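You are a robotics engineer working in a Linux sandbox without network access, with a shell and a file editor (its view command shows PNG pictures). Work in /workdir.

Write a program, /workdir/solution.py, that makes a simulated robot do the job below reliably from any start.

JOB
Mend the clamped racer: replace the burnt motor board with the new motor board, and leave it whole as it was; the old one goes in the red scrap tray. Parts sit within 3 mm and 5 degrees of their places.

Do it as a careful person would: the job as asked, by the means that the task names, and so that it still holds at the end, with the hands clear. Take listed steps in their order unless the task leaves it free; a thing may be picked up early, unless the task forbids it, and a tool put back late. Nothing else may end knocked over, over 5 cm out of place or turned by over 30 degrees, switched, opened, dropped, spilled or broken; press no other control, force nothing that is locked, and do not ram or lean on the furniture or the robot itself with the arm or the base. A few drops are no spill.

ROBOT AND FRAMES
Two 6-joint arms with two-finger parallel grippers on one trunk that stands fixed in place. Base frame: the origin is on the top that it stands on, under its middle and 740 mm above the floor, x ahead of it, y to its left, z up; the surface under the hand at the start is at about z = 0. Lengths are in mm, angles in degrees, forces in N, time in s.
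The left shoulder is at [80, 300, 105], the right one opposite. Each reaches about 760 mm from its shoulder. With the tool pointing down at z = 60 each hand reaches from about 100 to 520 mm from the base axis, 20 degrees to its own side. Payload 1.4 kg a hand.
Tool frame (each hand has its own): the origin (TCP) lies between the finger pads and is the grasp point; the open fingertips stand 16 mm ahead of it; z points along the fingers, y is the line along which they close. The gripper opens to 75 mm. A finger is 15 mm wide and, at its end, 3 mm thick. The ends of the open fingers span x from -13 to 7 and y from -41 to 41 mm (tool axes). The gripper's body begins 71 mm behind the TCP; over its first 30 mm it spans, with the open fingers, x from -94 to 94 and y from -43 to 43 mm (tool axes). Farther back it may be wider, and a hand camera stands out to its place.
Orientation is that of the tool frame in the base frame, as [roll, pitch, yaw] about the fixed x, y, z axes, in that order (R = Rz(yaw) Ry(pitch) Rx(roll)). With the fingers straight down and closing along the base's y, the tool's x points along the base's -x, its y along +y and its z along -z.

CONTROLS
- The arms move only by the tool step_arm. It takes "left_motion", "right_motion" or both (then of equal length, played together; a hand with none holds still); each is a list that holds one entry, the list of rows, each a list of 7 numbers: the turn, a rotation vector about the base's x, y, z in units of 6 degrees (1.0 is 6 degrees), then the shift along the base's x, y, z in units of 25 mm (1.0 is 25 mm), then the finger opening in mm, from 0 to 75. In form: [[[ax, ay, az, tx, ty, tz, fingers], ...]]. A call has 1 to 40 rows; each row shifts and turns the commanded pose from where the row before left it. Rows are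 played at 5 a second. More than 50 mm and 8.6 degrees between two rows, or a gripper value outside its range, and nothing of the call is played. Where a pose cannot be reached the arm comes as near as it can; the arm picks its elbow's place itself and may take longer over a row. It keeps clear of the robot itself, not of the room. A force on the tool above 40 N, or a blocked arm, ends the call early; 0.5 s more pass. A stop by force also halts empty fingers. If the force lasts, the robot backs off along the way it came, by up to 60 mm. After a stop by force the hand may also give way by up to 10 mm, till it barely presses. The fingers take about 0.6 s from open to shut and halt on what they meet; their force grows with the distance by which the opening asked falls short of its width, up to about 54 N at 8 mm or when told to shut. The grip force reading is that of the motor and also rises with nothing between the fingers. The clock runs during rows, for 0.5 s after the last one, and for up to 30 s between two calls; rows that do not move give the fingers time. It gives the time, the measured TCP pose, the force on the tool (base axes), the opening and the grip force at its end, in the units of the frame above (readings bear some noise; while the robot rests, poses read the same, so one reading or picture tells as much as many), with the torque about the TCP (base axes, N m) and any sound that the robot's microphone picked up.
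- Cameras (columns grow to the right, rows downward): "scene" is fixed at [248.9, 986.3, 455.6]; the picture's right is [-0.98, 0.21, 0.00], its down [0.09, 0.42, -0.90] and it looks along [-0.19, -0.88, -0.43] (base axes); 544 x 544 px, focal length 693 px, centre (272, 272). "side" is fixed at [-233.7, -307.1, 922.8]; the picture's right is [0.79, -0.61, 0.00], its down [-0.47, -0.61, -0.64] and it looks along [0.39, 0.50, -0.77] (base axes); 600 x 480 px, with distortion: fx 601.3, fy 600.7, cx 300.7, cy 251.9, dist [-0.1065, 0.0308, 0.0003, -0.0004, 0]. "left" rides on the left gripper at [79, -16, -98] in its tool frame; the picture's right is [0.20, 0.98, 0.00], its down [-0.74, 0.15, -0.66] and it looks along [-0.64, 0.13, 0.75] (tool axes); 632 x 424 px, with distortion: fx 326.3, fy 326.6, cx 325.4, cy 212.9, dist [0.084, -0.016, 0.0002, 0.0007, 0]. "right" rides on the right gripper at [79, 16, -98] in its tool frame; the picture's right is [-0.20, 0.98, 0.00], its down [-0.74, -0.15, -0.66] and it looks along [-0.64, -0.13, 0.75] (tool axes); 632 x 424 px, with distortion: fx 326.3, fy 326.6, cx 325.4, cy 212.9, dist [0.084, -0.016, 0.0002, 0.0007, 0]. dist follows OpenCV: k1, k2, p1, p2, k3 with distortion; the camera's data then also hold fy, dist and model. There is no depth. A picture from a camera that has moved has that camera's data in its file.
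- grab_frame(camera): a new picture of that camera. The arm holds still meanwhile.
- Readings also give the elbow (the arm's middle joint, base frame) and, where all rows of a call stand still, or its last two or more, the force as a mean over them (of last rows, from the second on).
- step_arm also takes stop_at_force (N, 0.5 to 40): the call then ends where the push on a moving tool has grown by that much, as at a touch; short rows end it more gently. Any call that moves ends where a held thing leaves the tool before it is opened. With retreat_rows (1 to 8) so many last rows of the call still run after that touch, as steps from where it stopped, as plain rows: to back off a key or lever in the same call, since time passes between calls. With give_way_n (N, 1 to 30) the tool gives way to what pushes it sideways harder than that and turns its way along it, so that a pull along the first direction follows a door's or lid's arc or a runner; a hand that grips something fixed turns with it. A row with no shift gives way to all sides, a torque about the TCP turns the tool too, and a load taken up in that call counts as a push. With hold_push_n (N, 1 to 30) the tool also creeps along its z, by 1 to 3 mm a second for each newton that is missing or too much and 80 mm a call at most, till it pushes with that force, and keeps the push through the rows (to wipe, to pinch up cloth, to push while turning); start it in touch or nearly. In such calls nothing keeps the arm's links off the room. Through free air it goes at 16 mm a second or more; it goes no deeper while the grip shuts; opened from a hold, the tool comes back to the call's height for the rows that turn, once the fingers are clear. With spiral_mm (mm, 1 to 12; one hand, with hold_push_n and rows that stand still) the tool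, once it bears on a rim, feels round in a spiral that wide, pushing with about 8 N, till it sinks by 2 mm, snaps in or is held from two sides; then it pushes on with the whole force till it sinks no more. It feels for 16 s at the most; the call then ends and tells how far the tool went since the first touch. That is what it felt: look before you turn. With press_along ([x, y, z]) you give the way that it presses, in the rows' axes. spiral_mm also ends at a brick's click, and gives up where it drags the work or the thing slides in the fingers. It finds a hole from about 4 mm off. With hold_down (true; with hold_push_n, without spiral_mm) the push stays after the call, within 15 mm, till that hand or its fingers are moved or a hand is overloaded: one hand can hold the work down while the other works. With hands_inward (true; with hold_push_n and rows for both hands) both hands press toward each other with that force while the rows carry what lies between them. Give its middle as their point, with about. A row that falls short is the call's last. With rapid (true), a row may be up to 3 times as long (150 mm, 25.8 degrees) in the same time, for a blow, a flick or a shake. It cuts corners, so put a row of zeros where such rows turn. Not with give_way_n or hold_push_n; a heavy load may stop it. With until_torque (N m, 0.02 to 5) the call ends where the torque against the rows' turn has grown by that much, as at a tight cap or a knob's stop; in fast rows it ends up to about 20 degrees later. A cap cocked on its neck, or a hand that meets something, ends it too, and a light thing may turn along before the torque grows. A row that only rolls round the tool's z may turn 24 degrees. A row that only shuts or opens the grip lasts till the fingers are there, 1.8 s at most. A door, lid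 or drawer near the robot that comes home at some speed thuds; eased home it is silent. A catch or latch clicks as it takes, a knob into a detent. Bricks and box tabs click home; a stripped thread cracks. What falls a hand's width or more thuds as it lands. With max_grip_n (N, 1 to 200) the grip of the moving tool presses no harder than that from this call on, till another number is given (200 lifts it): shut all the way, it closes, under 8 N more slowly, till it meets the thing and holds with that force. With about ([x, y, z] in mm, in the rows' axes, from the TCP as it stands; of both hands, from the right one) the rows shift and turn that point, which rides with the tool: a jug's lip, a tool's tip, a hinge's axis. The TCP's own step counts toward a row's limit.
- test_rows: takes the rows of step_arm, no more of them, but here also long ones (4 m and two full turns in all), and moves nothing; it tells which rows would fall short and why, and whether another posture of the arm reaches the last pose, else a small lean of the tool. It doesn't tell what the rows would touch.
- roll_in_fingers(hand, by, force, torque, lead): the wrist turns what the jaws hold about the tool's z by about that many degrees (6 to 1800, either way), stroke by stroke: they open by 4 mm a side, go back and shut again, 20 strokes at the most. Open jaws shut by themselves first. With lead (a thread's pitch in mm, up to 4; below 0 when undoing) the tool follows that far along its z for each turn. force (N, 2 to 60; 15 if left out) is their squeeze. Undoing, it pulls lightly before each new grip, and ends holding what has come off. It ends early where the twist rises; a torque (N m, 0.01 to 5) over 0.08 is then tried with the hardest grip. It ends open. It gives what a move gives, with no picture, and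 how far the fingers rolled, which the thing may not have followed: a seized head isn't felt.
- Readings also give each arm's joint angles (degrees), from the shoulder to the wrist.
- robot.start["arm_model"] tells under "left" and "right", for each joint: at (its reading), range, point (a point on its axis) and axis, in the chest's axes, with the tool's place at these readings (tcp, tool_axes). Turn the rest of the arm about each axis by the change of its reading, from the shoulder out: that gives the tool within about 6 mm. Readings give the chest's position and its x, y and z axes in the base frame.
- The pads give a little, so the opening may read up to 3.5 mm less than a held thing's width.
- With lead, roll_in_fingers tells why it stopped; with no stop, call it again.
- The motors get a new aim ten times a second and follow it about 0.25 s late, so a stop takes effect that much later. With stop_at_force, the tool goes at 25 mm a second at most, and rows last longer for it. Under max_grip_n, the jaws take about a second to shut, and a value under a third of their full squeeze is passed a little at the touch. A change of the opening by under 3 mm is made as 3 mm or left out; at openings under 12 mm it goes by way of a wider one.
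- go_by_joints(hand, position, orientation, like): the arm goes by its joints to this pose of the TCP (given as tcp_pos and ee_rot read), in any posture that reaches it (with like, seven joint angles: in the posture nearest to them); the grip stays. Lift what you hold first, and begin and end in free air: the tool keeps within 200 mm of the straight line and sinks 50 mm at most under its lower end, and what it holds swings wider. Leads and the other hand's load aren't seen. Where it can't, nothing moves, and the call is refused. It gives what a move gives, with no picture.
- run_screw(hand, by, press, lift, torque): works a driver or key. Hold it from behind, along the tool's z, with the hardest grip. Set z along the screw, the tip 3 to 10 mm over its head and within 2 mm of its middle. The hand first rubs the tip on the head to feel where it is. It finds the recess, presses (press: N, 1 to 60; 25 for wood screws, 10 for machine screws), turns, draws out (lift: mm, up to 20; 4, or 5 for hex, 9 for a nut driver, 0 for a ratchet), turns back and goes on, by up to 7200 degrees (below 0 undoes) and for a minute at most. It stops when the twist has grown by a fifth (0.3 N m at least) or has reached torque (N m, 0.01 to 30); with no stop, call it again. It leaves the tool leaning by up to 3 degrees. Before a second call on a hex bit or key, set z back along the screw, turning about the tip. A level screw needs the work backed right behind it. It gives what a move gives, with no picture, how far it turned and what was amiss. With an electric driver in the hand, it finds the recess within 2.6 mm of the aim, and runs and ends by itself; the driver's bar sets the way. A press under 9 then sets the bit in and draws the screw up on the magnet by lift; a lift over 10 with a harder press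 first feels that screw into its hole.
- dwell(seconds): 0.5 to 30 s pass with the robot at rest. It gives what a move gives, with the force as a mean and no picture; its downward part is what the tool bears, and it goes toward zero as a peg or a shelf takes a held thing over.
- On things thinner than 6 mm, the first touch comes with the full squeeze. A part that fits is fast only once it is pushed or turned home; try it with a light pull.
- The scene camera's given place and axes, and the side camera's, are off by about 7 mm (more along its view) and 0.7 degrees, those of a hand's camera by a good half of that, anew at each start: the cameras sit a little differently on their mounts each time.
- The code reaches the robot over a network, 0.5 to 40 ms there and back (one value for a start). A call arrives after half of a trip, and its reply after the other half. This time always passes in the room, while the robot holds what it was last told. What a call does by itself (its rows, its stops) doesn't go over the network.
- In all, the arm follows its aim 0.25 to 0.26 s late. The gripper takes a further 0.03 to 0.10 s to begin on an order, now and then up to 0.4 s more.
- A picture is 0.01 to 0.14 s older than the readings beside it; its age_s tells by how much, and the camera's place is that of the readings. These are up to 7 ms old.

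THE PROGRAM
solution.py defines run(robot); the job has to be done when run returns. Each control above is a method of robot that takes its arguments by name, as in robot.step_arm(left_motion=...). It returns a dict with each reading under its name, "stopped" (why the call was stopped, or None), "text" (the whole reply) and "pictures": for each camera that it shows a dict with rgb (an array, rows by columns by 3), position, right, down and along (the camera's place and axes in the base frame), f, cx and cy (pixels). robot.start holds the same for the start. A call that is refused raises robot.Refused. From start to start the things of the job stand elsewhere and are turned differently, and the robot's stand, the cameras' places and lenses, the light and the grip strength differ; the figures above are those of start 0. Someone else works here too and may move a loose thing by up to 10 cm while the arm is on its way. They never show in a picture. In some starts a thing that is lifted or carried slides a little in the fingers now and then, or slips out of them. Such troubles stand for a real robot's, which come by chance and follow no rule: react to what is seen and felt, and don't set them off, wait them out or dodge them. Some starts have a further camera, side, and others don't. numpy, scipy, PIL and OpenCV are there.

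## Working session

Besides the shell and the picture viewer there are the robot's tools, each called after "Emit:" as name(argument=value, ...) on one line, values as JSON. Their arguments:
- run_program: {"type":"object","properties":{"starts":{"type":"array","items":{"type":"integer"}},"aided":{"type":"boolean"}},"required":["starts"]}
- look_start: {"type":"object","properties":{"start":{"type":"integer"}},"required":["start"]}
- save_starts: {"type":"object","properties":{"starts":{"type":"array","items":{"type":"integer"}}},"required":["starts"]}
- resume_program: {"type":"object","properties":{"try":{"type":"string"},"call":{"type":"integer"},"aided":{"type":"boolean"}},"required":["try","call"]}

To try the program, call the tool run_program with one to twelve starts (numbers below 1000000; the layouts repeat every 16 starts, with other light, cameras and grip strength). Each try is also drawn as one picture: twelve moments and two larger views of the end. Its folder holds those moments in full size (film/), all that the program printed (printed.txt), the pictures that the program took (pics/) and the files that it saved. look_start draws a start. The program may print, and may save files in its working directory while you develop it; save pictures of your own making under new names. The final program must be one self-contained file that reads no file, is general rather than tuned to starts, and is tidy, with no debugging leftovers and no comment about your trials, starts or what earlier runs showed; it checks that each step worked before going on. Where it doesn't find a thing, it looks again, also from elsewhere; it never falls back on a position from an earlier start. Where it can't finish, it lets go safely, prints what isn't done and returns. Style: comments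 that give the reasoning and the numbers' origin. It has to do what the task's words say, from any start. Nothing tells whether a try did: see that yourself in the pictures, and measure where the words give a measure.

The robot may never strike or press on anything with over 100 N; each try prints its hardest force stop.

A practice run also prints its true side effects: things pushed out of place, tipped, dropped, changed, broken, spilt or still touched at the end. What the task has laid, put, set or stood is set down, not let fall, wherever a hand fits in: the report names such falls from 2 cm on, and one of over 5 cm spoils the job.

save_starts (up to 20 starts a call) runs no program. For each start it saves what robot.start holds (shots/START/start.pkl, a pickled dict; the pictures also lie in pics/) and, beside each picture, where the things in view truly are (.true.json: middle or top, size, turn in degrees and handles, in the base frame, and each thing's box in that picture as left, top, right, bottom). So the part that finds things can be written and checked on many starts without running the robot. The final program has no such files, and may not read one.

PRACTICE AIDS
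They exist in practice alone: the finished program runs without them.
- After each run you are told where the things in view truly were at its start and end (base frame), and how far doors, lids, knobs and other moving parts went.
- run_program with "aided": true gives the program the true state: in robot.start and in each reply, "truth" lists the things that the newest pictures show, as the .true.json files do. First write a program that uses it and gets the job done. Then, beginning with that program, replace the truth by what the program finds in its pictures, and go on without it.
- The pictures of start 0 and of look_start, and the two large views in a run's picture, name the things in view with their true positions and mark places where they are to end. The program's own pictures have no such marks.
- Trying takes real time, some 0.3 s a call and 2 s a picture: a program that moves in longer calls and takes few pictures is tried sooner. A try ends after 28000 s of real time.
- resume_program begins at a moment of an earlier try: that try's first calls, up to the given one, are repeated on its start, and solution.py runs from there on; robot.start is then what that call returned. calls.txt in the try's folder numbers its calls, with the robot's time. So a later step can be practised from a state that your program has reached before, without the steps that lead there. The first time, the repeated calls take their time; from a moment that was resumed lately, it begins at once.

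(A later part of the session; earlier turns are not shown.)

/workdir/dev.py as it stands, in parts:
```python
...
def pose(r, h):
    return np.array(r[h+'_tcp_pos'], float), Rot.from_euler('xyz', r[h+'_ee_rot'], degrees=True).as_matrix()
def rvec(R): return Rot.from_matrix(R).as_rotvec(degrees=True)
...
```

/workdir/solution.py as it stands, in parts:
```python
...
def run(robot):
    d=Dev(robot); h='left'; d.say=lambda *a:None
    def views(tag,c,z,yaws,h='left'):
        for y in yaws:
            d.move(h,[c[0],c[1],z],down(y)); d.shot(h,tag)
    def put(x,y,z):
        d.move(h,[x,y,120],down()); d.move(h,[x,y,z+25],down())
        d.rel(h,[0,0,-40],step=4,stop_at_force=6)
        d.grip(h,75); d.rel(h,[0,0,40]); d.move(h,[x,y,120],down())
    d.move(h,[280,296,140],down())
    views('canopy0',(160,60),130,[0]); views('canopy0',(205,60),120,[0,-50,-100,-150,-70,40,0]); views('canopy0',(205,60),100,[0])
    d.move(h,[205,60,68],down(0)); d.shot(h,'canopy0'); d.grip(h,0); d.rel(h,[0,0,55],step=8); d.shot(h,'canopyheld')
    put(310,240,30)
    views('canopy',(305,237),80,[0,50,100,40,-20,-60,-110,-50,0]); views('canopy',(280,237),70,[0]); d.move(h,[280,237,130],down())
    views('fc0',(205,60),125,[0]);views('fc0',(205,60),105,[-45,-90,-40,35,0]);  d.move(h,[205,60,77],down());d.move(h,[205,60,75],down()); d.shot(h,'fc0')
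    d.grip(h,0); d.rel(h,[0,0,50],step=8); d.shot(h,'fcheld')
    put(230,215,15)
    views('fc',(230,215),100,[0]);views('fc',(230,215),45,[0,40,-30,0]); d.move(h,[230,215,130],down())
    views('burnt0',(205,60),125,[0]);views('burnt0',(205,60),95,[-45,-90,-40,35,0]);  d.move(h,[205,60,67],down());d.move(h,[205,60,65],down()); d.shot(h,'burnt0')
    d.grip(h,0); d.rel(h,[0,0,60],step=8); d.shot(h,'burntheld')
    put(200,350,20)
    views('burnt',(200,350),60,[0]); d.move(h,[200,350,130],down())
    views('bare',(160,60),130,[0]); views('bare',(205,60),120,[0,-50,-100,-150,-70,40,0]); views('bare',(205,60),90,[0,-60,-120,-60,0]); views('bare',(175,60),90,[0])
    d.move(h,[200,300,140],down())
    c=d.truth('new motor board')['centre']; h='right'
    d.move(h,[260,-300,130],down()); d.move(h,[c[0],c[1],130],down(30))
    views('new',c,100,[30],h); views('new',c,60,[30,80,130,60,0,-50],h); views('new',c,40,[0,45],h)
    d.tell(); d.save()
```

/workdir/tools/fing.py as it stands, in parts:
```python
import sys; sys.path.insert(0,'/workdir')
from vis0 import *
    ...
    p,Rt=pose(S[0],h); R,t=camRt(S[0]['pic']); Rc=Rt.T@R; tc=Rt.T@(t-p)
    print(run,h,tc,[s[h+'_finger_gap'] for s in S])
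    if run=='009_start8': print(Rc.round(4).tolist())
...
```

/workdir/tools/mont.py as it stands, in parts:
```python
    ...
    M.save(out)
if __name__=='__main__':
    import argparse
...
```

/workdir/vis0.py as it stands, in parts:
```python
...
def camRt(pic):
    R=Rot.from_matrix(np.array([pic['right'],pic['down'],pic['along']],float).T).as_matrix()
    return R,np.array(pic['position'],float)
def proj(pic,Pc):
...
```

View /tmp/m.png

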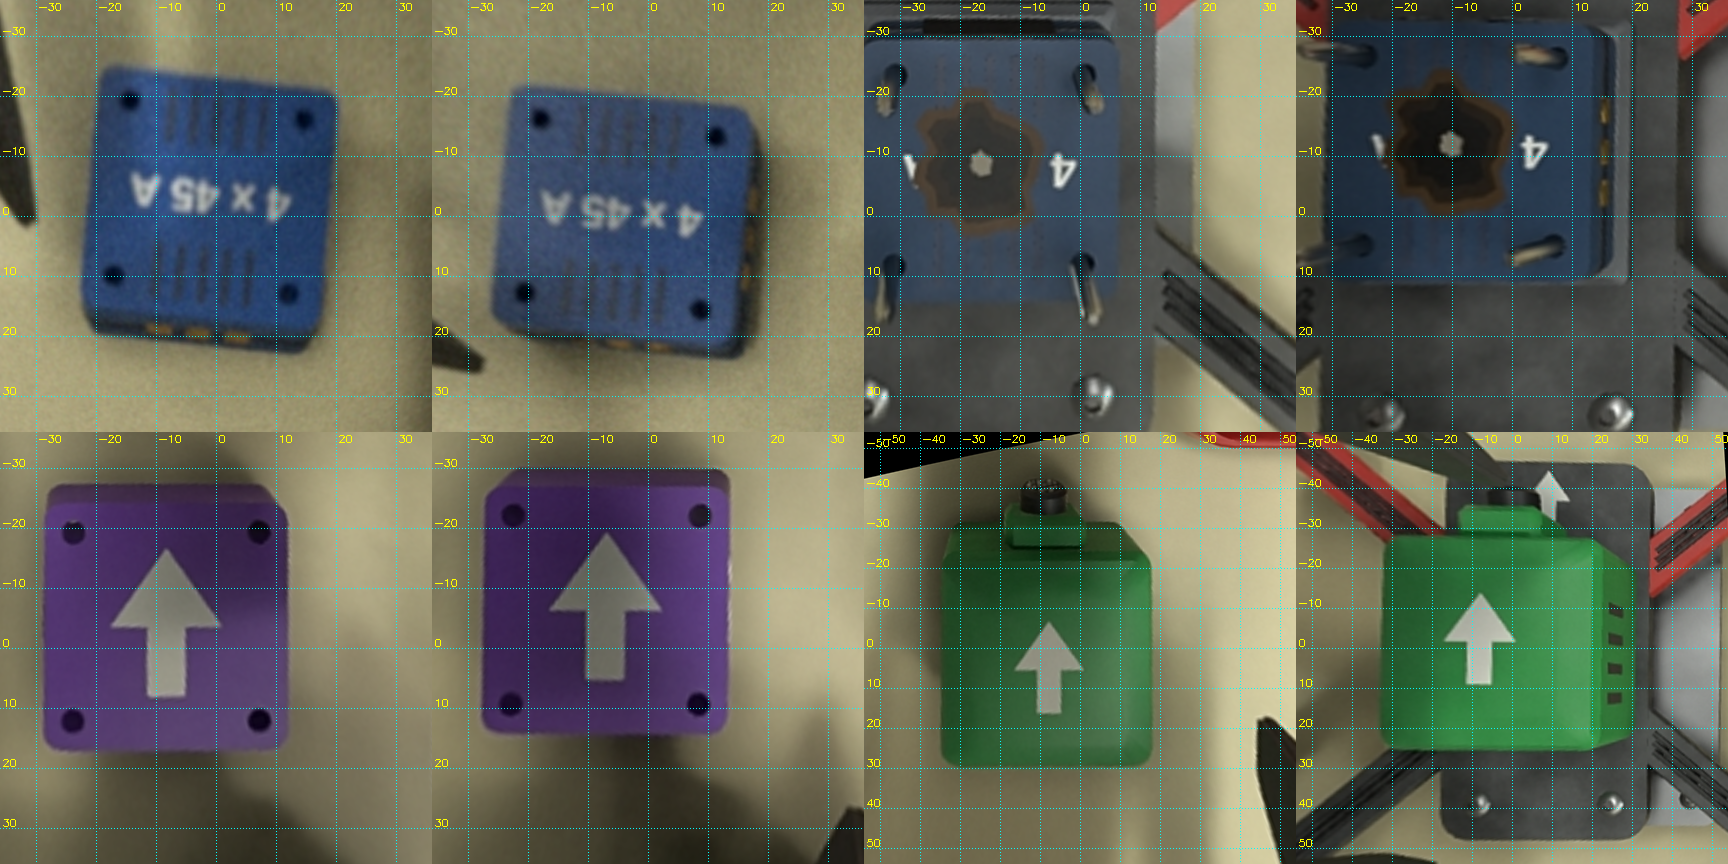

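```bash
cd /workdir; cat > track.py <<'EOF'
import numpy as np, cv2
from scipy.spatial.transform import Rotation
from scipy.ndimage import gaussian_filter1d

def turn(v): return Rotation.from_rotvec(v, degrees=True).as_matrix()
def turn_of(R): return Rotation.from_matrix(R).as_rotvec(degrees=True)
def pose(p=(0,0,0), R=None, yaw=0.0):
    T=np.eye(4); T[:3,:3]=turn([0,0,yaw]) if R is None else R; T[:3,3]=p; return T
def inv(T): return pose(-T[:3,:3].T@T[:3,3], T[:3,:3].T)
def apply(T,P): return np.asarray(P,float)@T[:3,:3].T+T[:3,3]
def yaw_of(T): return float(np.degrees(np.arctan2(T[1,0]-T[0,1],T[0,0]+T[1,1])))

HUES={'red':(2,16,0.40),'orange':(20,14,0.45),'green':(128,42,0.22),'blue':(220,26,0.28),'purple':(280,32,0.22)}
MIX={'red':(1,-1.15,0),'orange':(1,-0.3,-0.7),'green':(-1,1,0),'blue':(-1,0,1),'purple':(0.5,-1,0.5),
     'white':(0.5,0.5,0),'dark':(-0.33,-0.33,-0.33),'hole':(0,0,-1), 'ongreen':(0.6,0,0.4),'onpurple':(0,1,0)}
def likeness(rgb,colour):
    hsv=cv2.cvtColor(np.ascontiguousarray(rgb,np.float32).reshape(-1,1,3),cv2.COLOR_RGB2HSV).reshape(rgb.shape)
    mid,width,sat=HUES[colour]
    off=np.abs((hsv[...,0]-mid+180)%360-180)
    chroma=hsv[...,1]*hsv[...,2]/(hsv[...,2]+8)
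    return np.clip((width-off)/8+0.5,0,1)*np.clip((chroma-sat)/0.12+0.5,0,1)*np.clip((hsv[...,2]-16)/10,0,1)

class View:
    def __init__(s,pic):
        s.rgb=np.asarray(pic['rgb'],np.float32)
        s.K=np.array([pic['f'],pic.get('fy',pic['f'])],float); s.c=np.array([pic['cx'],pic['cy']],float)
        s.dist=np.array(pic.get('dist',np.zeros(5)),float)
        R=Rotation.from_matrix(np.array([pic['right'],pic['down'],pic['along']],float).T).as_matrix()
        s.place=pose(pic['position'],R)
    def project(s,P):
        z=np.maximum(P[...,2],1.0); x=P[...,0]/z; y=P[...,1]/z
        k1,k2,p1,p2,k3=s.dist; r2=np.minimum(x*x+y*y,2.5); k=1+r2*(k1+r2*(k2+r2*k3))
        return np.stack([x*k+2*p1*x*y+p2*(r2+2*x*x),y*k+p1*(r2+2*y*y)+2*p2*x*y],-1)*s.K+s.c
    def sample(s,uv,image=None):
        uv=uv.astype(np.float32)
        return cv2.remap(s.rgb if image is None else image,uv[...,0],uv[...,1],cv2.INTER_LINEAR)
    def inside(s,uv,m=0):
        h,w=s.rgb.shape[:2]
        return (uv[...,0]>=m)&(uv[...,0]<=w-1-m)&(uv[...,1]>=m)&(uv[...,1]<=h-1-m)
    def cover(s,solids,grow=3):
        mask=np.zeros(s.rgb.shape[:2],np.uint8)
        for P in solids:
            P=P[P[:,2]>5]
            if len(P)>2:
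                h=cv2.convexHull((P[:,:2]/P[:,2:]).astype(np.float32),returnPoints=False).ravel()
                ring=np.concatenate([np.linspace(a,b,6) for a,b in zip(P[h],np.roll(P[h],-1,0))])
                cv2.fillPoly(mask,[np.clip(s.project(ring),-3000,3000).round().astype(np.int32)],1)
        return cv2.dilate(mask,np.ones((2*grow+1,2*grow+1),np.uint8))

class Shape:
    """kind: 'flat' polygon, 'solid' (convex), 'line' (open polyline; inside to its left/right by sign)"""
    def __init__(s,points,mix,kind='flat',inner=None,outer=None,group=None,sides=None,weight=1.0,reach=99):
        s.points=np.array(points,float); s.mix=mix; s.kind=kind; s.inner=inner; s.outer=outer; s.group=group or mix; s.sides=sides; s.weight=weight; s.reach=reach

def outline(view,shape,T,step=3.0):
    """sample points along the shape's outline: vertex indices i,j, fraction t, picture position, inward normal"""
    P=apply(T,shape.points)
    if P[:,2].min()<10: return None
    flat=P[:,:2]/P[:,2:]
    ring=cv2.convexHull(flat.astype(np.float32),returnPoints=False).ravel() if shape.kind=='solid' else np.arange(len(P))
    nxt=np.roll(ring,-1)
    sense=np.sign(np.sum(flat[ring,0]*flat[nxt,1]-flat[ring,1]*flat[nxt,0]))
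    if shape.sides is not None: ring,nxt=ring[shape.sides],nxt[shape.sides]
    length=np.linalg.norm(flat[nxt]-flat[ring],axis=1)*view.K[0]
    n=np.clip(np.round(length/step-0.5),1,80).astype(int)
    i,j=np.repeat(ring,n),np.repeat(nxt,n)
    t=np.concatenate([(np.arange(k)+1)/(k+1) for k in n])
    Q=P[i]+(P[j]-P[i])*t[:,None]
    uv=view.project(Q); d=view.project(Q+(P[j]-P[i])*0.01)-uv
    d/=np.linalg.norm(d,axis=1)[:,None]+1e-12
    return i,j,t,uv,sense*np.stack([-d[:,1],d[:,0]],1),np.repeat(np.minimum(length/n/step,1),n)

def edges(view,shape,uv,normal,reach):
    """offset along the normal to the best edge, and its trust 0..1"""
    reach=min(reach,shape.reach)
    s=np.arange(-reach-3,reach+3.01,0.5); along=np.stack([-normal[:,1],normal[:,0]],1)
    base=uv[:,None]+s[None,:,None]*normal[:,None]
    rgb=sum(view.sample(base+k*along[:,None]) for k in (-1,0,1))/3
    v=rgb@np.array(MIX[shape.mix],np.float32)
    g=gaussian_filter1d(v,1.6,axis=1,order=1)*2
    level=gaussian_filter1d(rgb.max(2),4,axis=1)+15
    score=np.minimum(g/level,0.25+0.1*g/level)
    if shape.inner: score=score*np.roll(likeness(rgb,shape.inner),-5,1)
    if shape.outer: score=score*np.roll(likeness(rgb,shape.outer),5,1)
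    peak=(g>=np.roll(g,1,1))&(g>np.roll(g,-1,1))&(np.abs(s)<=reach)
    k=np.argmax(np.where(peak,score*(1-0.5*(s/reach)**2),-1),1).clip(1,len(s)-2); r=np.arange(len(k))
    a,b,c=g[r,k-1],g[r,k],g[r,k+1]
    off=s[k]+0.5*np.clip(0.5*(a-c)/np.minimum(a-2*b+c,-1e-6),-1,1)
    return off,np.clip((score[r,k]*peak[r,k]-0.015)/0.06,0,1)

def measure(view,shapes,T,reach,hidden=None):
    out=[]
    for k,sh in enumerate(shapes):
        o=outline(view,sh,T)
        if o is None: continue
        i,j,t,uv,nrm,share=o
        ok=view.inside(uv,4)
        if hidden is not None:
            m=hidden(sh) if callable(hidden) else hidden
            ok&=view.sample(uv[None],m)[0]==0
        if not ok.any(): continue
        i,j,t,uv,nrm,share=[a[ok] for a in (i,j,t,uv,nrm,share)]
        off,w=edges(view,sh,uv,nrm,reach)
        out.append(dict(k=k,i=i,j=j,t=t,uv=uv+off[:,None]*nrm,n=nrm,w=w,share=share*sh.weight,off=off))
    return out

def jac(view,Q,n,pivot):
    """d(normal offset)/d(shift mm, turn deg about pivot), camera axes"""
    u=view.project(Q); G=np.stack([((view.project(Q+e*0.01)-u)*n).sum(1)/0.01 for e in np.eye(3)],1)
    return u,np.hstack([G,np.cross(Q-pivot,G)*np.pi/180])

def moved(T,x,pivot):
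    R=turn(x[3:6]); return pose(pivot+x[:3]+R@(T[:3,3]-pivot),R@T[:3,:3])

def fit(view,shapes,T0,hidden=None,reaches=(8,6,4,3,2),shift=10.0,tilt=4.0,pivot=None,start=None,swell=0.5):
    groups=sorted({s.group for s in shapes}); ng=len(groups)
    pivot=T0[:3,3] if pivot is None else np.asarray(pivot,float)
    L=np.diag(1/np.r_[np.ones(3)*shift,np.ones(3)*tilt,np.ones(ng)*swell]**2)
    x=np.zeros(6+ng)
    if start is not None:
        R=start[:3,:3]@T0[:3,:3].T; x[3:6]=turn_of(R); x[:3]=start[:3,3]-pivot-R@(T0[:3,3]-pivot)
    for reach in reaches:
        M=measure(view,shapes,moved(T0,x,pivot),reach,hidden)
        if not M: return None
        P=np.concatenate([shapes[m['k']].points[m['i']]*(1-m['t'][:,None])+shapes[m['k']].points[m['j']]*m['t'][:,None] for m in M])
        uv,n,w,share=[np.concatenate([m[a] for m in M]) for a in ('uv','n','w','share')]
        G=np.eye(ng)[np.concatenate([[groups.index(shapes[m['k']].group)]*len(m['t']) for m in M])]
        for it in range(4):
            u,J=jac(view,apply(moved(T0,x,pivot),P),n,pivot+x[:3]); J=np.hstack([J,G])
            r=((uv-u)*n).sum(1)-G@x[6:]
            scale=max(0.45,reach/(3+it))
            W=w*share/(1+(r/scale)**2)**2/(2*scale)**2
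            H=(J.T*W)@J+L
            x=x+np.linalg.solve(H,(J.T*W)@r-L@x)
    good=(np.abs(r)<1.0)&(w>0.2)
    return dict(T=moved(T0,x,pivot),M=M,r=r,w=w,good=good,uv=uv,u=u,frac=(good*share).sum()/share.sum(),n=(good*share).sum(),swell=dict(zip(groups,x[6:])),sd=np.sqrt(np.diag(np.linalg.inv(H)))[:6],rms=np.sqrt(np.mean(r[good]**2)) if good.any() else 9,G=G,groups=groups)

def draw(view,F,sc=2,im=None):
    if im is None: im=cv2.resize(view.rgb.astype(np.uint8),None,fx=sc,fy=sc,interpolation=cv2.INTER_CUBIC)
    if F is None: return im
    for u,g in zip(F['u'],F['good']):
        cv2.circle(im,tuple(((u+0.5)*sc*16-8).astype(int).tolist()),14,(0,255,255) if g else (255,0,255),-1,cv2.LINE_AA,4)
    return im

def search(view,T,colour,patches,z,span,yaws,res=1.0,hidden=None,size=45):
    """T: camera<-object guess. patches: [(polygon xy, weight)] on the plane at height z"""
    half=int((span+size)/res); g=np.arange(-half,half+1)*res
    X,Y=np.meshgrid(g,g); P=apply(T,np.stack([X,Y,np.full_like(X,z)],-1)); uv=view.project(P)
    seen=(view.inside(uv)&(P[...,2]>20)).astype(np.float32)
    if hidden is not None: seen*=view.sample(uv,hidden)==0
    plane=(view.sample(uv,likeness(view.rgb,colour))-0.4)*seen
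    k=int(size/res); best=[]
    for yaw in yaws:
        t=np.zeros((2*k+1,2*k+1),np.float32); R=turn([0,0,yaw])[:2,:2]
        for poly,w in patches: cv2.fillPoly(t,[((np.array(poly)[:,:2]@R.T/res+k)*16).round().astype(np.int32)],float(w),shift=4)
        c=cv2.matchTemplate(plane.astype(np.float32),cv2.GaussianBlur(t,(0,0),0.8),cv2.TM_CCORR)/(0.6*t[t>0].sum()-0.4*t[t<0].sum())
        _,v,_,(a,b)=cv2.minMaxLoc(c)
        best.append((v,T@pose([(a+k-half)*res,(b+k-half)*res,0],yaw=yaw)))
    return sorted(best,key=lambda b:-b[0])
EOF
cat > models.py <<'EOF'
from track import *
def arrow(tip,head,wing,shaft,tail,z):
    return [(tip,0,z),(head,wing,z),(head,shaft,z),(tail,shaft,z),(tail,-shaft,z),(head,-shaft,z),(head,-wing,z)]
def disc(x,y,r,z,n=12):
    a=np.arange(n)*2*np.pi/n; return np.stack([x+r*np.cos(a),y+r*np.sin(a),np.full(n,z)],1)
def rect(x0,x1,y0,y1,z): return np.array([(x0,y0,z),(x1,y0,z),(x1,y1,z),(x0,y1,z)],float)
def square(h,r,z,n=3):
    out=[]
    for q in range(4):
        a=np.radians(90*q+np.linspace(0,90,n)); m=np.radians(90*q+45)
        out+=list(np.stack([(h-r)*np.sign(np.cos(m))+r*np.cos(a),(h-r)*np.sign(np.sin(m))+r*np.sin(a),np.full(n,z)],1))
    return np.array(out)
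CORN=[(1,1),(1,-1),(-1,1),(-1,-1)]
P0=dict(
 fc=dict(h=20,r=3,p=15.25,hr=1.9,tip=-12,head=1,wing=9,shaft=3.2,tail=12.5,z0=0.5,z1=9.5),
 new=dict(h=21,r=3,p=15.25,hr=1.7,x0=8,x1=17.5,dy=3.8,rw=0.5,z0=7,z1=9.5),
 canopy=dict(h=27,r=3,h1=27,z1=32,h2=24,r2=3,tip=-11,head=1,wing=8.5,shaft=3,tail=11,bx=-35,by=10,bz0=12,bz1=30),
 frame=dict(tip=-59,head=-50,wing=6.5,shaft=2.3,tail=-41.5,w=31,xr=55,xf=-63,ox=-5,ang=50,aw=6.5,az0=32,az1=37,rb=3,mx=72,my=85,mz=57,m0=7.5,m1=12,mw=2.2,mr=14,cx=-5),
 finger=dict(xn=7,t0=2.5,zk=-11,tk=7.3,tb=19,xf=-5.5,zf=16,xb=-35,xn2=7),
)
def fc(p):
    S=[Shape(np.vstack([square(p['h'],p['r'],p['z0']),square(p['h'],p['r'],p['z1'])]),'purple','solid',inner='purple'),
       Shape(arrow(p['tip'],p['head'],p['wing'],p['shaft'],p['tail'],10),'onpurple',outer='purple')]
    return S+[Shape(disc(a*p['p'],b*p['p'],p['hr'],10),'hole',outer='purple',reach=4) for a,b in CORN]
def new(p):
    S=[Shape(np.vstack([square(p['h'],p['r'],p['z0']),square(p['h'],p['r'],p['z1'])]),'blue','solid',inner='blue')]
    S+=[Shape(disc(a*p['p'],b*p['p'],p['hr'],10),'hole',outer='blue',reach=4) for a,b in CORN]
    S+=[Shape(rect(a*p['x0'],a*p['x1'],k*p['dy']-p['rw'],k*p['dy']+p['rw'],10),'hole',sides=[0,2],group='rib',reach=3) for a in(1,-1) for k in range(-2,3)]
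    return S
def canopy(p):
    body=np.vstack([square(p['h'],p['r'],0),square(p['h1'],p['r'],p['z1']),square(p['h2'],p['r2'],36)])
    return [Shape(body,'green','solid',inner='green'),Shape(arrow(p['tip'],p['head'],p['wing'],p['shaft'],p['tail'],36),'ongreen',outer='green')]
def frame(p):
    S=[Shape(arrow(p['tip'],p['head'],p['wing'],p['shaft'],p['tail'],40),'white')]
    for a,b in CORN:
        m=np.array([p['cx']+a*p['mx'],b*p['my'],0]); o=np.array([p['cx']+a*(p['ox']-p['cx']),0,0]) ; d=m-o; L=np.linalg.norm(d)
        A=pose(o,yaw=np.degrees(np.arctan2(d[1],d[0])))
        if a<0:
            S.append(Shape(apply(A,np.vstack([rect(30,L,-p['aw'],p['aw'],z) for z in (p['az0'],p['az1'])])),'red','solid',inner='red',group='arm'))
            S.append(Shape(apply(A,rect(50,L-20,-p['rb'],p['rb'],p['az1']+0.5)),'unred',sides=[0,2],outer='red',group='rib'))
        for k in range(6):
            S.append(Shape(apply(pose(m,yaw=90+60*k),rect(p['m0'],p['m1'],-p['mw'],p['mw'],p['mz'])),'orange',inner='orange',reach=5))
    return S
MIX['unred']=(-1,1.15,0)
def frame_solids(p):
    out=[np.vstack([rect(p['xf'],p['xr'],-p['w'],p['w'],z) for z in (37,40)])]
    for a,b in CORN:
        x,y=p['cx']+a*p['mx'],b*p['my']
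        out.append(np.vstack([disc(x,y,p['mr']+1,z) for z in (p['az0'],p['mz'])]))
    return out
def shafts(p):
    return [np.vstack([disc(p['cx']+a*p['mx'],b*p['my'],2.2,z) for z in (p['mz'],p['mz']+14)]) for a,b in CORN]
def finger_solids(gap):
    out=[]
    for s in (1,-1):
        def lay(z,x0,t): return rect(x0,7,s*gap/2,s*(gap/2+t),z)
        out+=[np.vstack([lay(16,-6,2.5),lay(-11,-30,7.3)]),np.vstack([lay(-11,-30,7.3),lay(-70,-90,32)])]
    out.append(np.vstack([rect(-60,25,-70,70,z) for z in (-62,-100)]))
    return out
EOF
cat > tools/t1.py <<'EOF'
import sys; sys.path.insert(0,'/workdir')
from models import *
import pickle
np.set_printoptions(precision=2,suppress=True,linewidth=200)
def tool(s,h): return pose(s[h+'_tcp_pos'],Rotation.from_euler('xyz',s[h+'_ee_rot'],degrees=True).as_matrix())
def tr(s,n):
    t=s['truth']; t=t['things'] if isinstance(t,dict) else t
    t=[x for x in t if x['name']==n]
    if not t: return None
    t=t[0]; T=pose(t['centre'],yaw=t['yaw']+90); T[2,3]-=t['size'][2]/2
    return T@pose([8,0,0]) if 'canopy' in n else T
def patches(name,p):
    if name=='frame':
        S=frame(p); out=[]
        for a,b in CORN[2:]:
            o=np.array([p['cx'],0,0]); d=np.array([a*p['mx'],b*p['my'],0]); A=pose(o,yaw=np.degrees(np.arctan2(d[1],d[0])))
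            out+=[(apply(A,rect(34,100,-17,17,0)),-0.6),(apply(A,rect(43,97,-8,8,0)),1),(apply(A,rect(46,97,-2.5,2.5,0)),0)]
        return 'red',out,37,110
    h=dict(fc=20,new=21,canopy=24)[name]
    out=[(square(h+6,3,0),-0.4),(square(h,3,0),0.5)]
    if name=='new': out+=[(rect(-2.5,2.5,-13.5,13.5,0),-1)]+[(disc(a*15.25,b*15.25,2,0),-2) for a,b in CORN]
    else: out+=[(square(15,3,0),1),(arrow(p['tip'],p['head'],p['wing'],p['shaft'],p['tail'],0),-5)]
    return dict(fc='purple',new='blue',canopy='green')[name],out,dict(fc=10,new=10,canopy=36)[name],45
NAME=dict(fc='flight controller',new='new motor board',canopy='drone canopy')
def hid(name,v,s,T,P):
    h=s['cam']; C=inv(v.place)@tool(s,h)
    fs=v.cover([apply(C,f) for f in finger_solids(s[h+'_finger_gap'])],14)
    if name=='frame':
        extra=[apply(T,f) for f in shafts(P['frame'])]
        if not s['tag'].startswith('bare'): extra+=[apply(T,np.vstack([square(28 if 'canopy' in s['tag'] else 22,1,z) for z in (40,76 if 'canopy' in s['tag'] else 66)]))]
        if 'canopy' in s['tag']: extra+=[apply(T,np.vstack([rect(-44,-27,-11,11,z) for z in (50,72)]))]
        m1=fs|v.cover(extra,2); m2=m1|v.cover([apply(T,f) for f in frame_solids(P['frame'])],2)
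        return lambda sh: m2 if sh.group in('arm',) else m1
    if name=='canopy': return fs|v.cover([apply(T,np.vstack([rect(-44,-27,-11,11,z) for z in (10,32)]))],2)
    return fs
def locate(name,s,P):
    v=View(s['pic'])
    W=pose([205,60,0]) if name=='frame' else tr(s,NAME[name])
    if W is None: return None
    T0=inv(v.place)@W
    col,pat,z,size=patches(name,P[name])
    b=search(v,T0,col,pat,z,30,np.arange(-9,10,3),size=size)
    T=b[0][1]; S=globals()[name](P[name])
    F=fit(v,S,T,hid(name,v,s,T,P),reaches=(10,8,6,5))
    if F is None: return None
    F=fit(v,S,T,hid(name,v,s,F['T'],P),reaches=(5,4,3,2,2),start=F['T'])
    if F is not None: F.update(v=v,s=s,W=W,score=b[0][0],T0=T0)
    return F
TAGS=dict(frame=('bare','fc0','burnt0','canopy0'),fc=('fc','fc0'),new=('new',),canopy=('canopy','canopy0'))
def load(runs):
    out=[]
    for r in runs:
        for s in pickle.load(open(f'/workdir/runs/{r}/data.pkl','rb'))['shots']: s['run']=r; out.append(s)
    return out
if __name__=='__main__':
    import os
    P=pickle.load(open('P.pkl','rb')) if os.path.exists('P.pkl') else P0
    name=sys.argv[1]; ims=[]
    for s in load(['010_start3','010_start1']):
        if s['tag'] not in TAGS[name]: continue
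        F=locate(name,s,P)
        if F is None: print('none'); continue
        E=F['v'].place@F['T']@inv(F['W'])
        print(len(ims),s['tag'],round(F['score'],2),round(F['frac'],2),int(F['n']),round(F['rms'],2),(F['v'].place@F['T'])[:3,3]-F['W'][:3,3],turn_of(E[:3,:3]),F['sd']) if len(sys.argv)<3 else 0
        ims.append(draw(F['v'],F))
    if len(sys.argv)>2:
        I=[ims[int(k)] for k in sys.argv[2:]]
        if name!='frame': I=[i[0:640,300:1000] for i in I]
        cv2.imwrite('/tmp/m.png',np.hstack(I)[...,::-1])
EOF
python3 tools/t1.py frame | head -36; python3 tools/t1.py frame 22 24
```

```text
0 canopy0 0.73 0.66 242 0.14 [ -3.41 -18.15   2.9 ] [-1.97  1.47 -0.43] [0.55 0.54 0.74 0.48 0.63 0.21]
1 canopy0 0.4 0.9 167 0.22 [ -1.6  -15.56   5.7 ] [-0.29 -0.45 -0.26] [0.32 0.59 0.44 0.8  0.5  0.24]
2 canopy0 0.45 0.69 192 0.28 [ -4.97 -12.38   3.85] [-2.14 -0.13 -0.15] [0.09 0.17 0.2  0.25 0.14 0.06]
3 canopy0 0.54 0.83 99 0.13 [-3.11 -9.63  4.91] [ 0.16  0.23 -1.71] [1.21 0.96 2.71 1.65 1.98 1.03]
4 canopy0 0.62 0.75 178 0.35 [  1.34 -11.02   5.13] [-2.88 -1.5  -0.3 ] [0.22 0.14 0.34 0.24 0.62 0.14]
5 canopy0 0.42 0.57 117 0.39 [ -3.64 -11.18   2.19] [-1.95 -0.39 -0.22] [0.14 0.12 0.36 0.17 0.17 0.09]
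6 canopy0 0.4 0.59 150 0.33 [  2.39 -13.34  -0.79] [ 1.06 -0.6   0.01] [0.13 0.16 0.27 0.23 0.24 0.12]
7 canopy0 0.38 0.88 165 0.22 [ -3.31 -16.81   5.87] [-0.33 -0.3  -0.61] [0.3  0.57 0.39 0.77 0.48 0.24]
8 canopy0 0.39 0.87 177 0.25 [ -2.08 -17.09   2.8 ] [-1.36 -0.95 -0.99] [0.28 0.53 0.44 0.74 0.44 0.21]
9 canopy0 0.5 0.87 262 0.18 [ -5.41 -16.36   6.69] [-2.01  0.48 -0.82] [0.43 0.46 0.59 0.44 0.46 0.12]
10 fc0 0.34 0.94 130 0.2 [ -3.55 -15.46   6.81] [ 0.28 -0.22 -0.27] [1.18 1.08 3.02 1.02 1.3  0.58]
11 fc0 0.48 0.68 210 0.27 [ -5.09 -12.12   3.66] [-2.11  0.01  0.03] [0.1  0.17 0.18 0.24 0.12 0.05]
12 fc0 0.46 0.96 117 0.23 [-5.28 -6.75  5.73] [-1.67 -0.65 -0.3 ] [0.27 0.23 0.31 0.31 0.35 0.19]
13 fc0 0.5 0.71 222 0.27 [ -4.47 -11.01   4.14] [-1.89  0.23  0.42] [0.12 0.24 0.18 0.34 0.13 0.05]
14 fc0 0.4 0.59 167 0.37 [  1.63 -13.01  -0.03] [ 0.62 -0.53 -0.03] [0.15 0.15 0.32 0.23 0.25 0.12]
15 fc0 0.42 0.82 200 0.26 [ -2.04 -17.56   2.73] [-2.19 -0.26 -1.2 ] [0.23 0.33 0.36 0.45 0.28 0.12]
16 fc0 0.49 0.83 253 0.19 [ -5.31 -16.31   7.34] [-2.05  0.38 -0.77] [0.46 0.52 0.66 0.49 0.51 0.13]
17 burnt0 0.37 0.9 145 0.23 [ -2.46 -16.4    6.  ] [-0.1  -0.37 -0.45] [1.23 1.02 3.   0.93 1.29 0.56]
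18 burnt0 0.47 0.73 211 0.23 [ -5.54 -12.08   4.03] [-2.3  -0.34 -0.08] [0.13 0.34 0.22 0.48 0.13 0.05]
19 burnt0 0.44 0.99 115 0.18 [-5.1  -7.45  5.88] [-2.47 -1.93 -0.21] [0.55 1.   0.27 0.94 0.86 0.61]
20 burnt0 0.5 0.74 229 0.3 [ -4.46 -10.69   4.44] [-2.02 -0.06  0.43] [0.15 0.35 0.2  0.48 0.17 0.05]
21 burnt0 0.4 0.58 171 0.22 [  1.66 -15.04   2.49] [-1.05 -0.41 -0.11] [0.41 0.24 0.94 0.41 0.35 0.22]
22 burnt0 0.42 0.83 207 0.25 [ -2.45 -17.37   3.07] [-2.19 -0.2  -1.14] [0.37 0.37 0.65 0.42 0.38 0.14]
23 burnt0 0.5 0.98 277 0.19 [ -7.43 -16.19  10.67] [-2.09  0.11 -0.94] [0.46 0.39 0.23 0.43 0.45 0.1 ]
24 bare 0.73 0.69 245 0.18 [ -3.19 -18.48   2.26] [-1.97  1.3  -0.51] [0.55 0.54 1.08 0.48 0.61 0.21]
25 bare 0.42 0.89 180 0.25 [ -2.77 -16.49   5.41] [-1.48  0.6  -0.4 ] [0.28 0.47 0.4  0.65 0.38 0.18]
26 bare 0.45 0.7 203 0.28 [ -5.09 -12.07   4.1 ] [-2.13 -0.12 -0.07] [0.09 0.18 0.19 0.26 0.13 0.06]
27 bare 0.58 0.84 104 0.12 [-3.31 -9.61  3.7 ] [-0.9  -0.9  -1.07] [1.12 1.25 3.33 1.45 1.44 0.97]
28 bare 0.72 0.8 234 0.36 [ 1.57 -8.78  6.65] [-2.2  -1.51 -0.12] [0.13 0.11 0.29 0.2  0.44 0.1 ]
29 bare 0.43 0.67 145 0.43 [-3.88 -8.89  4.07] [-1.82 -0.44  0.67] [0.12 0.16 0.21 0.21 0.18 0.1 ]
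30 bare 0.4 0.65 179 0.27 [  2.63 -18.93   5.67] [-1.5  -0.28 -0.45] [0.09 0.4  0.23 0.55 0.17 0.17]
31 bare 0.38 0.84 165 0.25 [ -2.97 -16.74   5.77] [-0.46 -0.16 -0.59] [0.31 0.56 0.41 0.77 0.49 0.23]
32 bare 0.42 0.83 207 0.23 [ -2.53 -17.1    2.54] [-2.31 -0.18 -1.18] [0.3  0.33 0.52 0.41 0.32 0.13]
33 bare 0.46 0.67 196 0.4 [-4.07 -6.81 10.97] [-1.44 -4.85  1.15] [0.08 0.22 0.2  0.3  0.11 0.08]
34 bare 0.7 0.83 232 0.12 [-1.43 -9.02  5.47] [-2.31 -2.69 -0.35] [0.35 0.32 0.86 0.54 0.86 0.34]
35 bare 0.45 0.64 180 0.34 [-4.95 -7.97  3.13] [-0.57  0.92  1.  ] [0.09 0.39 0.25 0.57 0.13 0.12]
```

View /tmp/m.png

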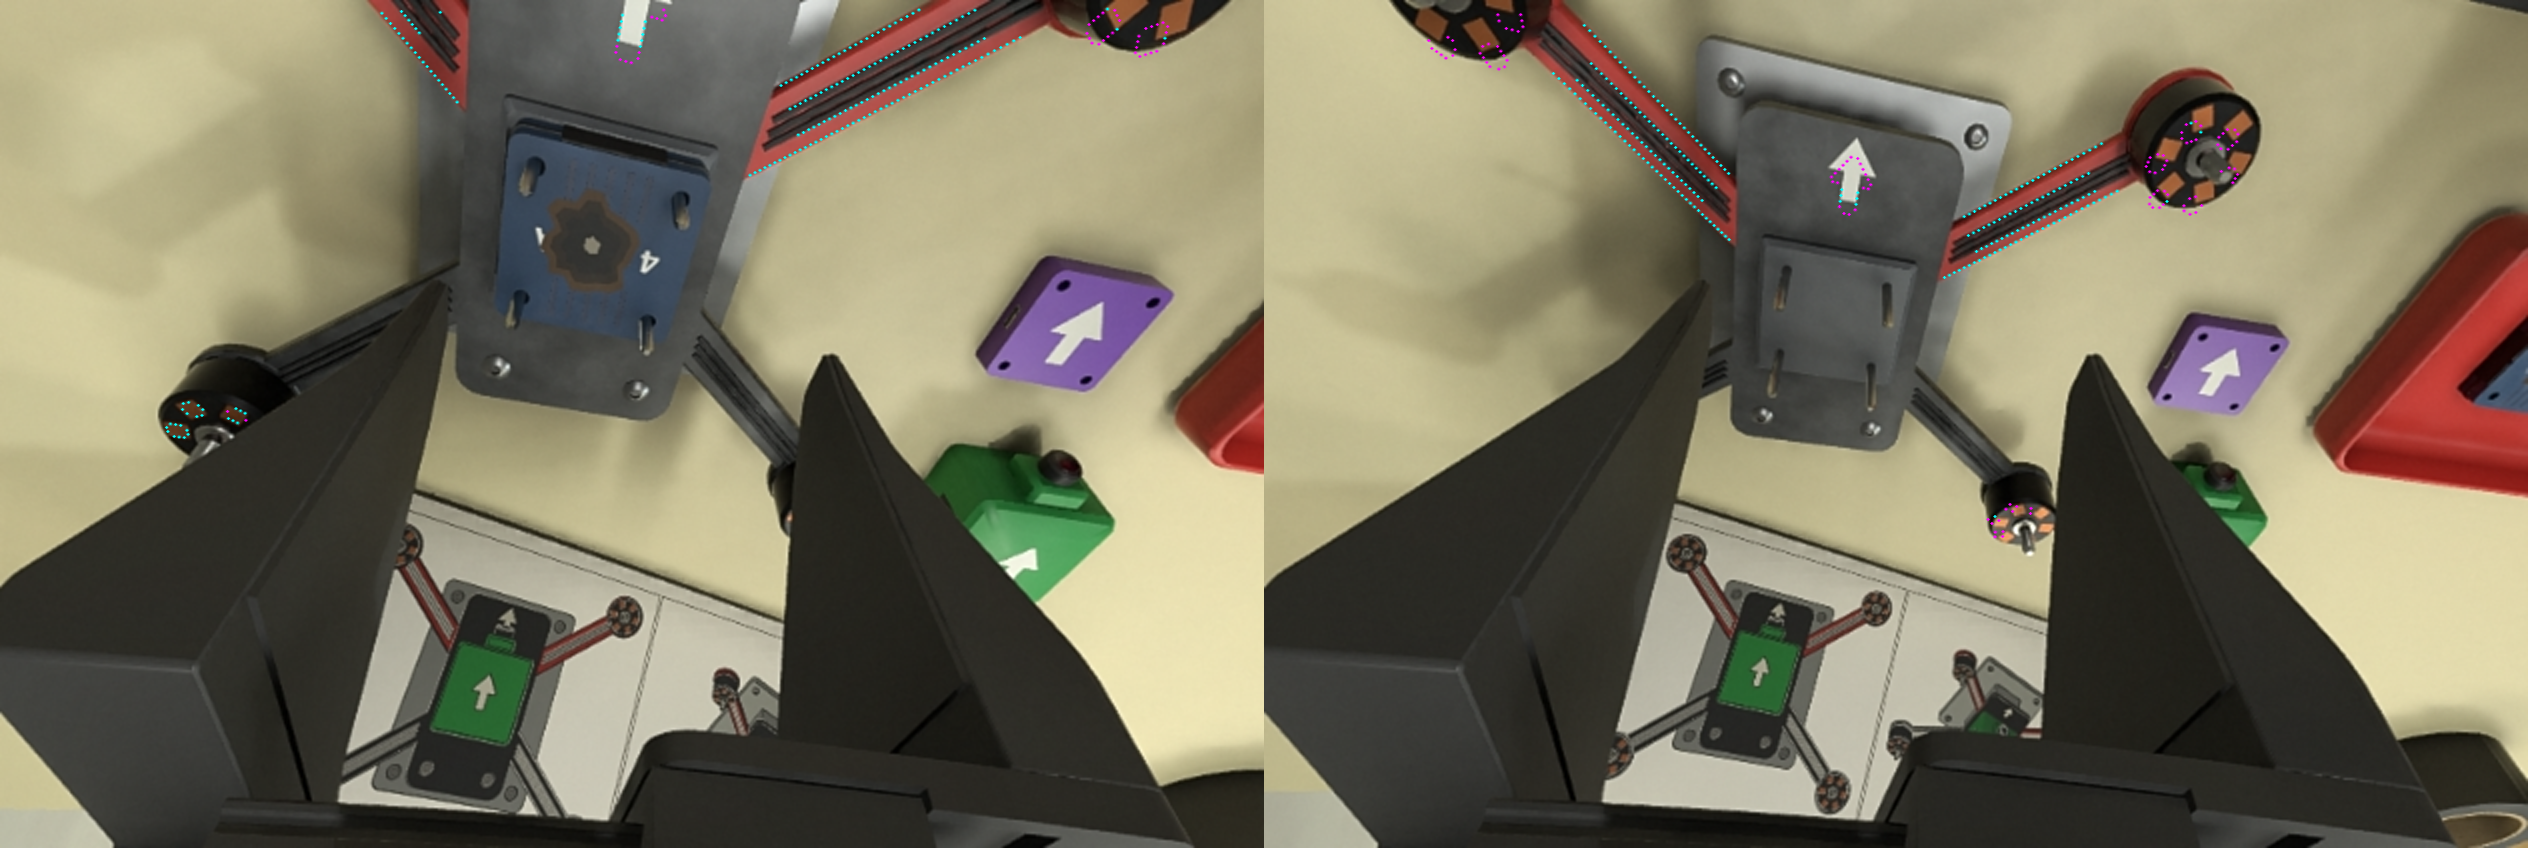

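```bash
cd /workdir; cat > tools/ba.py <<'EOF'
import sys; sys.path.insert(0,'/workdir'); sys.path.insert(0,'/workdir/tools')
from t1 import *
import models, copy, os
def shifted(S,dz):
    for s in S: s.points=s.points+[0,0,dz]
    return S
def build(P,kind):
    if kind in('fc','new','canopy'): return getattr(models,kind)(P[kind])
    S=frame(P['frame'])
    for s in S: s.part='frame'
    if kind=='fc0':
        E=shifted(fc(P['fc']),54)[:2]
    elif kind=='canopy0': E=shifted(canopy(P['canopy']),40)
    else: E=[]
    for s in E: s.part=kind[:-1]; s.group=s.group+'_'
    return S+E
def hidden(kind,v,s,T,P):
    if kind in('fc','new','canopy'): return hid(kind,v,s,T,P)
    hf=hid('frame',v,s,T,P)
    ho=hid(kind[:-1],v,s,T@pose([0,0,54 if kind=='fc0' else 40]),P) if kind in('fc0','canopy0') else None
    return lambda sh: hf(sh) if sh.part=='frame' else ho
def ba(P,items,free,reaches,verbose=True):
    for reach in reaches:
        nf=len(free); H=np.eye(nf)/2.0**2; b=np.zeros(nf); rs=[]; fr=[]
        models_k={}
        for it in items:
            k=it['kind']
            if k not in models_k:
                S=build(P,k); D=[]
                for (m,a) in free:
                    Q=copy.deepcopy(P); Q[m][a]+=0.01; D.append([(x.points-y.points)/0.01 for x,y in zip(build(Q,k),S)])
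                models_k[k]=(S,D)
            S,D=models_k[k]; v=it['v']
            F=fit(v,S,it['T'],hidden(k,v,it['s'],it['T'],P),reaches=(reach,reach))
            if F is None: continue
            it['T']=F['T']; it['F']=F; M=F['M']
            def pts(get): return np.concatenate([get(m['k'])[m['i']]*(1-m['t'][:,None])+get(m['k'])[m['j']]*m['t'][:,None] for m in M])
            X=pts(lambda k:S[k].points); n,share=[np.concatenate([m[a] for m in M]) for a in('n','share')]
            u,J=jac(v,apply(F['T'],X),n,F['T'][:3,3])
            Jp=np.stack([(J[:,:3]*(pts(lambda k:d[k])@F['T'][:3,:3].T)).sum(1) for d in D],1)
            J=np.hstack([J,F['G']]); r=F['r']; sc=max(0.45,reach/2.5 if reach>3 else 0.45)
            W=F['w']*share/(1+(r/sc)**2)**2/(2*sc)**2
            ng=F['G'].shape[1]; L=np.diag(np.r_[np.ones(6)*0.01,np.ones(ng)*4]); x0=np.r_[np.zeros(6),[F['swell'][g] for g in F['groups']]]
            A=(J.T*W)@J+L; B=(J.T*W)@Jp; Ai=np.linalg.inv(A)
            H+=(Jp.T*W)@Jp-B.T@Ai@B; b+=(Jp.T*W)@r-B.T@Ai@((J.T*W)@r-L@x0); rs.append(F['rms']); fr.append(F['frac'])
        dx=np.linalg.solve(H,b); sd=np.sqrt(np.diag(np.linalg.inv(H)))
        for (m,a),d in zip(free,dx): P[m][a]=float(P[m][a]+d)
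        if verbose: print(reach,len(rs),'rms %.3f frac %.2f step %.2f'%(np.mean(rs),np.mean(fr),np.abs(dx).max()))
    print({f'{m}.{a}':f'{P[m][a]:.2f}±{s:.2f}' for (m,a),s in zip(free,sd)})
def items_for(P,name,shots):
    out=[]
    for s in shots:
        if s['tag'] in TAGS[name]:
            F=locate(name,s,P)
            if F is not None: out.append(dict(kind=name if name!='frame' else s['tag'],v=F['v'],s=s,T=F['T'],W=F['W']))
    return out
if __name__=='__main__':
    P=pickle.load(open('P.pkl','rb')) if os.path.exists('P.pkl') else copy.deepcopy(P0)
    shots=load(['010_start3','010_start1'])
    for name in sys.argv[1:]:
        if name=='fc': free=[('fc',a) for a in 'r p hr tip head wing shaft tail z0 z1'.split()]
        if name=='new': free=[('new',a) for a in 'h r hr x0 x1 dy z0 z1'.split()]
        if name=='canopy': free=[('canopy',a) for a in 'r h1 z1 h2 r2 tip head wing shaft tail'.split()]
        if name=='frame': free=[('frame',a) for a in 'tip head wing shaft tail ox aw az0 az1 rb mx my mz m0 m1 mw cx'.split()]
        it=items_for(P,name,shots)
        ba(P,it,free,(8,6,5,4,3,3,2,2,2))
        print([(k,round(i['F']['frac'],2)) for k,i in enumerate(it) if i['F']['frac']<0.75])
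        print('swell',{g:np.round(np.mean([i['F']['swell'].get(g,np.nan) for i in it]),2) for g in it[0]['F']['swell']})
    pickle.dump(P,open('P.pkl','wb'))
EOF
sed -i "s/frame=dict(tip=-59,head=-50,wing=6.5,shaft=2.3,tail=-41.5/frame=dict(tip=-61,head=-52,wing=6.5,shaft=2.3,tail=-44/; s/mx=72,my=85/mx=74,my=85/" models.py
python3 tools/ba.py fc new canopy 2>&1 | grep -v "^[3-8] "
```

```text
2 24 rms 0.192 frac 0.93 step 0.02
2 24 rms 0.191 frac 0.93 step 0.01
2 24 rms 0.191 frac 0.93 step 0.00
{'fc.r': '2.88±0.10', 'fc.p': '15.23±0.04', 'fc.hr': '1.95±0.05', 'fc.tip': '-12.75±0.11', 'fc.head': '0.12±0.06', 'fc.wing': '9.33±0.11', 'fc.shaft': '3.19±0.05', 'fc.tail': '11.29±0.08', 'fc.z0': '0.03±0.11', 'fc.z1': '9.98±0.10'}
[(16, np.float64(0.61)), (21, np.float64(0.56))]
swell {'hole': np.float64(0.02), 'onpurple': np.float64(-0.0), 'purple': np.float64(-0.0)}
2 18 rms 0.200 frac 0.97 step 0.06
2 18 rms 0.201 frac 0.97 step 0.04
2 18 rms 0.199 frac 0.97 step 0.04
{'new.h': '20.93±0.08', 'new.r': '2.84±0.16', 'new.hr': '1.75±0.07', 'new.x0': '8.01±2.00', 'new.x1': '17.51±2.00', 'new.dy': '4.00±0.01', 'new.z0': '7.51±0.20', 'new.z1': '10.10±0.12'}
[]
swell {'blue': np.float64(0.0), 'hole': np.float64(0.02), 'rib': np.float64(-0.65)}
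2 40 rms 0.211 frac 0.97 step 0.02
2 40 rms 0.210 frac 0.97 step 0.02
2 40 rms 0.210 frac 0.97 step 0.02
{'canopy.r': '3.55±0.08', 'canopy.h1': '26.88±0.04', 'canopy.z1': '30.65±0.11', 'canopy.h2': '23.24±0.10', 'canopy.r2': '2.25±0.41', 'canopy.tip': '-11.95±0.10', 'canopy.head': '0.13±0.07', 'canopy.wing': '8.75±0.09', 'canopy.shaft': '2.99±0.04', 'canopy.tail': '10.55±0.08'}
[(26, np.float64(0.66)), (37, np.float64(0.65))]
swell {'green': np.float64(0.01), 'ongreen': np.float64(-0.01)}
```

```bash
cd /workdir; python3 - <<'EOF'
import pickle
P=pickle.load(open('P.pkl','rb'))
P['fc'].update(r=3,p=15.25,z0=0,z1=10); P['new'].update(h=21,r=3,z0=7.5,z1=10,dy=4,rw=0.7)
pickle.dump(P,open('P.pkl','wb'))
EOF
time python3 tools/ba.py frame frame 2>&1 | grep -v "^[3-6] "
```

```text
8 76 rms 0.365 frac 0.62 step 0.93
2 76 rms 0.248 frac 0.73 step 0.16
2 76 rms 0.244 frac 0.74 step 0.12
2 76 rms 0.242 frac 0.74 step 0.15
{'frame.tip': '-60.12±0.18', 'frame.head': '-50.77±0.15', 'frame.wing': '6.77±0.07', 'frame.shaft': '2.34±0.03', 'frame.tail': '-42.76±0.15', 'frame.ox': '-4.26±0.14', 'frame.aw': '6.68±0.03', 'frame.az0': '34.76±0.11', 'frame.az1': '39.53±0.10', 'frame.rb': '3.07±0.03', 'frame.mx': '72.39±0.13', 'frame.my': '86.45±0.15', 'frame.mz': '56.21±0.09', 'frame.m0': '6.77±0.03', 'frame.m1': '11.90±0.03', 'frame.mw': '2.39±0.03', 'frame.cx': '-4.63±0.12'}
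[(1, np.float64(0.71)), (3, np.float64(0.71)), (5, np.float64(0.35)), (6, np.float64(0.54)), (7, np.float64(0.71)), (8, np.float64(0.71)), (9, np.float64(0.73)), (10, np.float64(0.68)), (11, np.float64(0.74)), (12, np.float64(0.5)), (13, np.float64(0.73)), (14, np.float64(0.72)), (15, np.float64(0.67)), (16, np.float64(0.73)), (18, np.float64(0.75)), (19, np.float64(0.69)), (20, np.float64(0.73)), (33, np.float64(0.66)), (35, np.float64(0.66)), (38, np.float64(0.59)), (39, np.float64(0.52)), (41, np.float64(0.5)), (42, np.float64(0.33)), (43, np.float64(0.32)), (44, np.float64(0.51)), (45, np.float64(0.45)), (46, np.float64(0.48)), (47, np.float64(0.71)), (48, np.float64(0.47)), (49, np.float64(0.73)), (50, np.float64(0.47)), (52, np.float64(0.3)), (53, np.float64(0.47)), (55, np.float64(0.75)), (57, np.float64(0.7)), (59, np.float64(0.41)), (62, np.float64(0.7)), (64, np.float64(0.7)), (67, np.float64(0.42)), (69, np.float64(0.69)), (71, np.float64(0.5)), (72, np.float64(0.49)), (73, np.float64(0.49))]
swell {'arm': np.float64(0.03), 'green_': np.float64(nan), 'ongreen_': np.float64(nan), 'orange': np.float64(-0.07), 'rib': np.float64(-0.04), 'white': np.float64(-0.0)}
8 76 rms 0.268 frac 0.77 step 1.14
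2 76 rms 0.230 frac 0.80 step 0.11
2 76 rms 0.231 frac 0.81 step 0.09
2 76 rms 0.232 frac 0.81 step 0.08
{'frame.tip': '-57.14±0.14', 'frame.head': '-47.81±0.11', 'frame.wing': '6.74±0.07', 'frame.shaft': '2.33±0.03', 'frame.tail': '-39.81±0.10', 'frame.ox': '-1.28±0.11', 'frame.aw': '6.65±0.03', 'frame.az0': '34.39±0.11', 'frame.az1': '39.19±0.09', 'frame.rb': '3.07±0.03', 'frame.mx': '72.22±0.12', 'frame.my': '86.33±0.14', 'frame.mz': '55.83±0.09', 'frame.m0': '6.76±0.03', 'frame.m1': '11.89±0.03', 'frame.mw': '2.39±0.02', 'frame.cx': '-1.65±0.08'}
[(1, np.float64(0.73)), (6, np.float64(0.66)), (7, np.float64(0.73)), (8, np.float64(0.71)), (9, np.float64(0.73)), (10, np.float64(0.71)), (12, np.float64(0.62)), (14, np.float64(0.62)), (15, np.float64(0.74)), (16, np.float64(0.72)), (38, np.float64(0.63)), (39, np.float64(0.59)), (40, np.float64(0.51)), (42, np.float64(0.45)), (43, np.float64(0.43)), (44, np.float64(0.52)), (45, np.float64(0.57)), (46, np.float64(0.6)), (47, np.float64(0.72)), (48, np.float64(0.73)), (50, np.float64(0.59)), (51, np.float64(0.73)), (52, np.float64(0.56)), (54, np.float64(0.71)), (59, np.float64(0.6)), (64, np.float64(0.48)), (66, np.float64(0.6)), (67, np.float64(0.43)), (68, np.float64(0.63)), (69, np.float64(0.7)), (71, np.float64(0.51)), (73, np.float64(0.5))]
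swell {'arm': np.float64(0.02), 'green_': np.float64(nan), 'ongreen_': np.float64(nan), 'orange': np.float64(-0.08), 'rib': np.float64(-0.03), 'white': np.float64(-0.0)}
real	0m59.591s
user	0m58.570s
sys	0m0.967s
```

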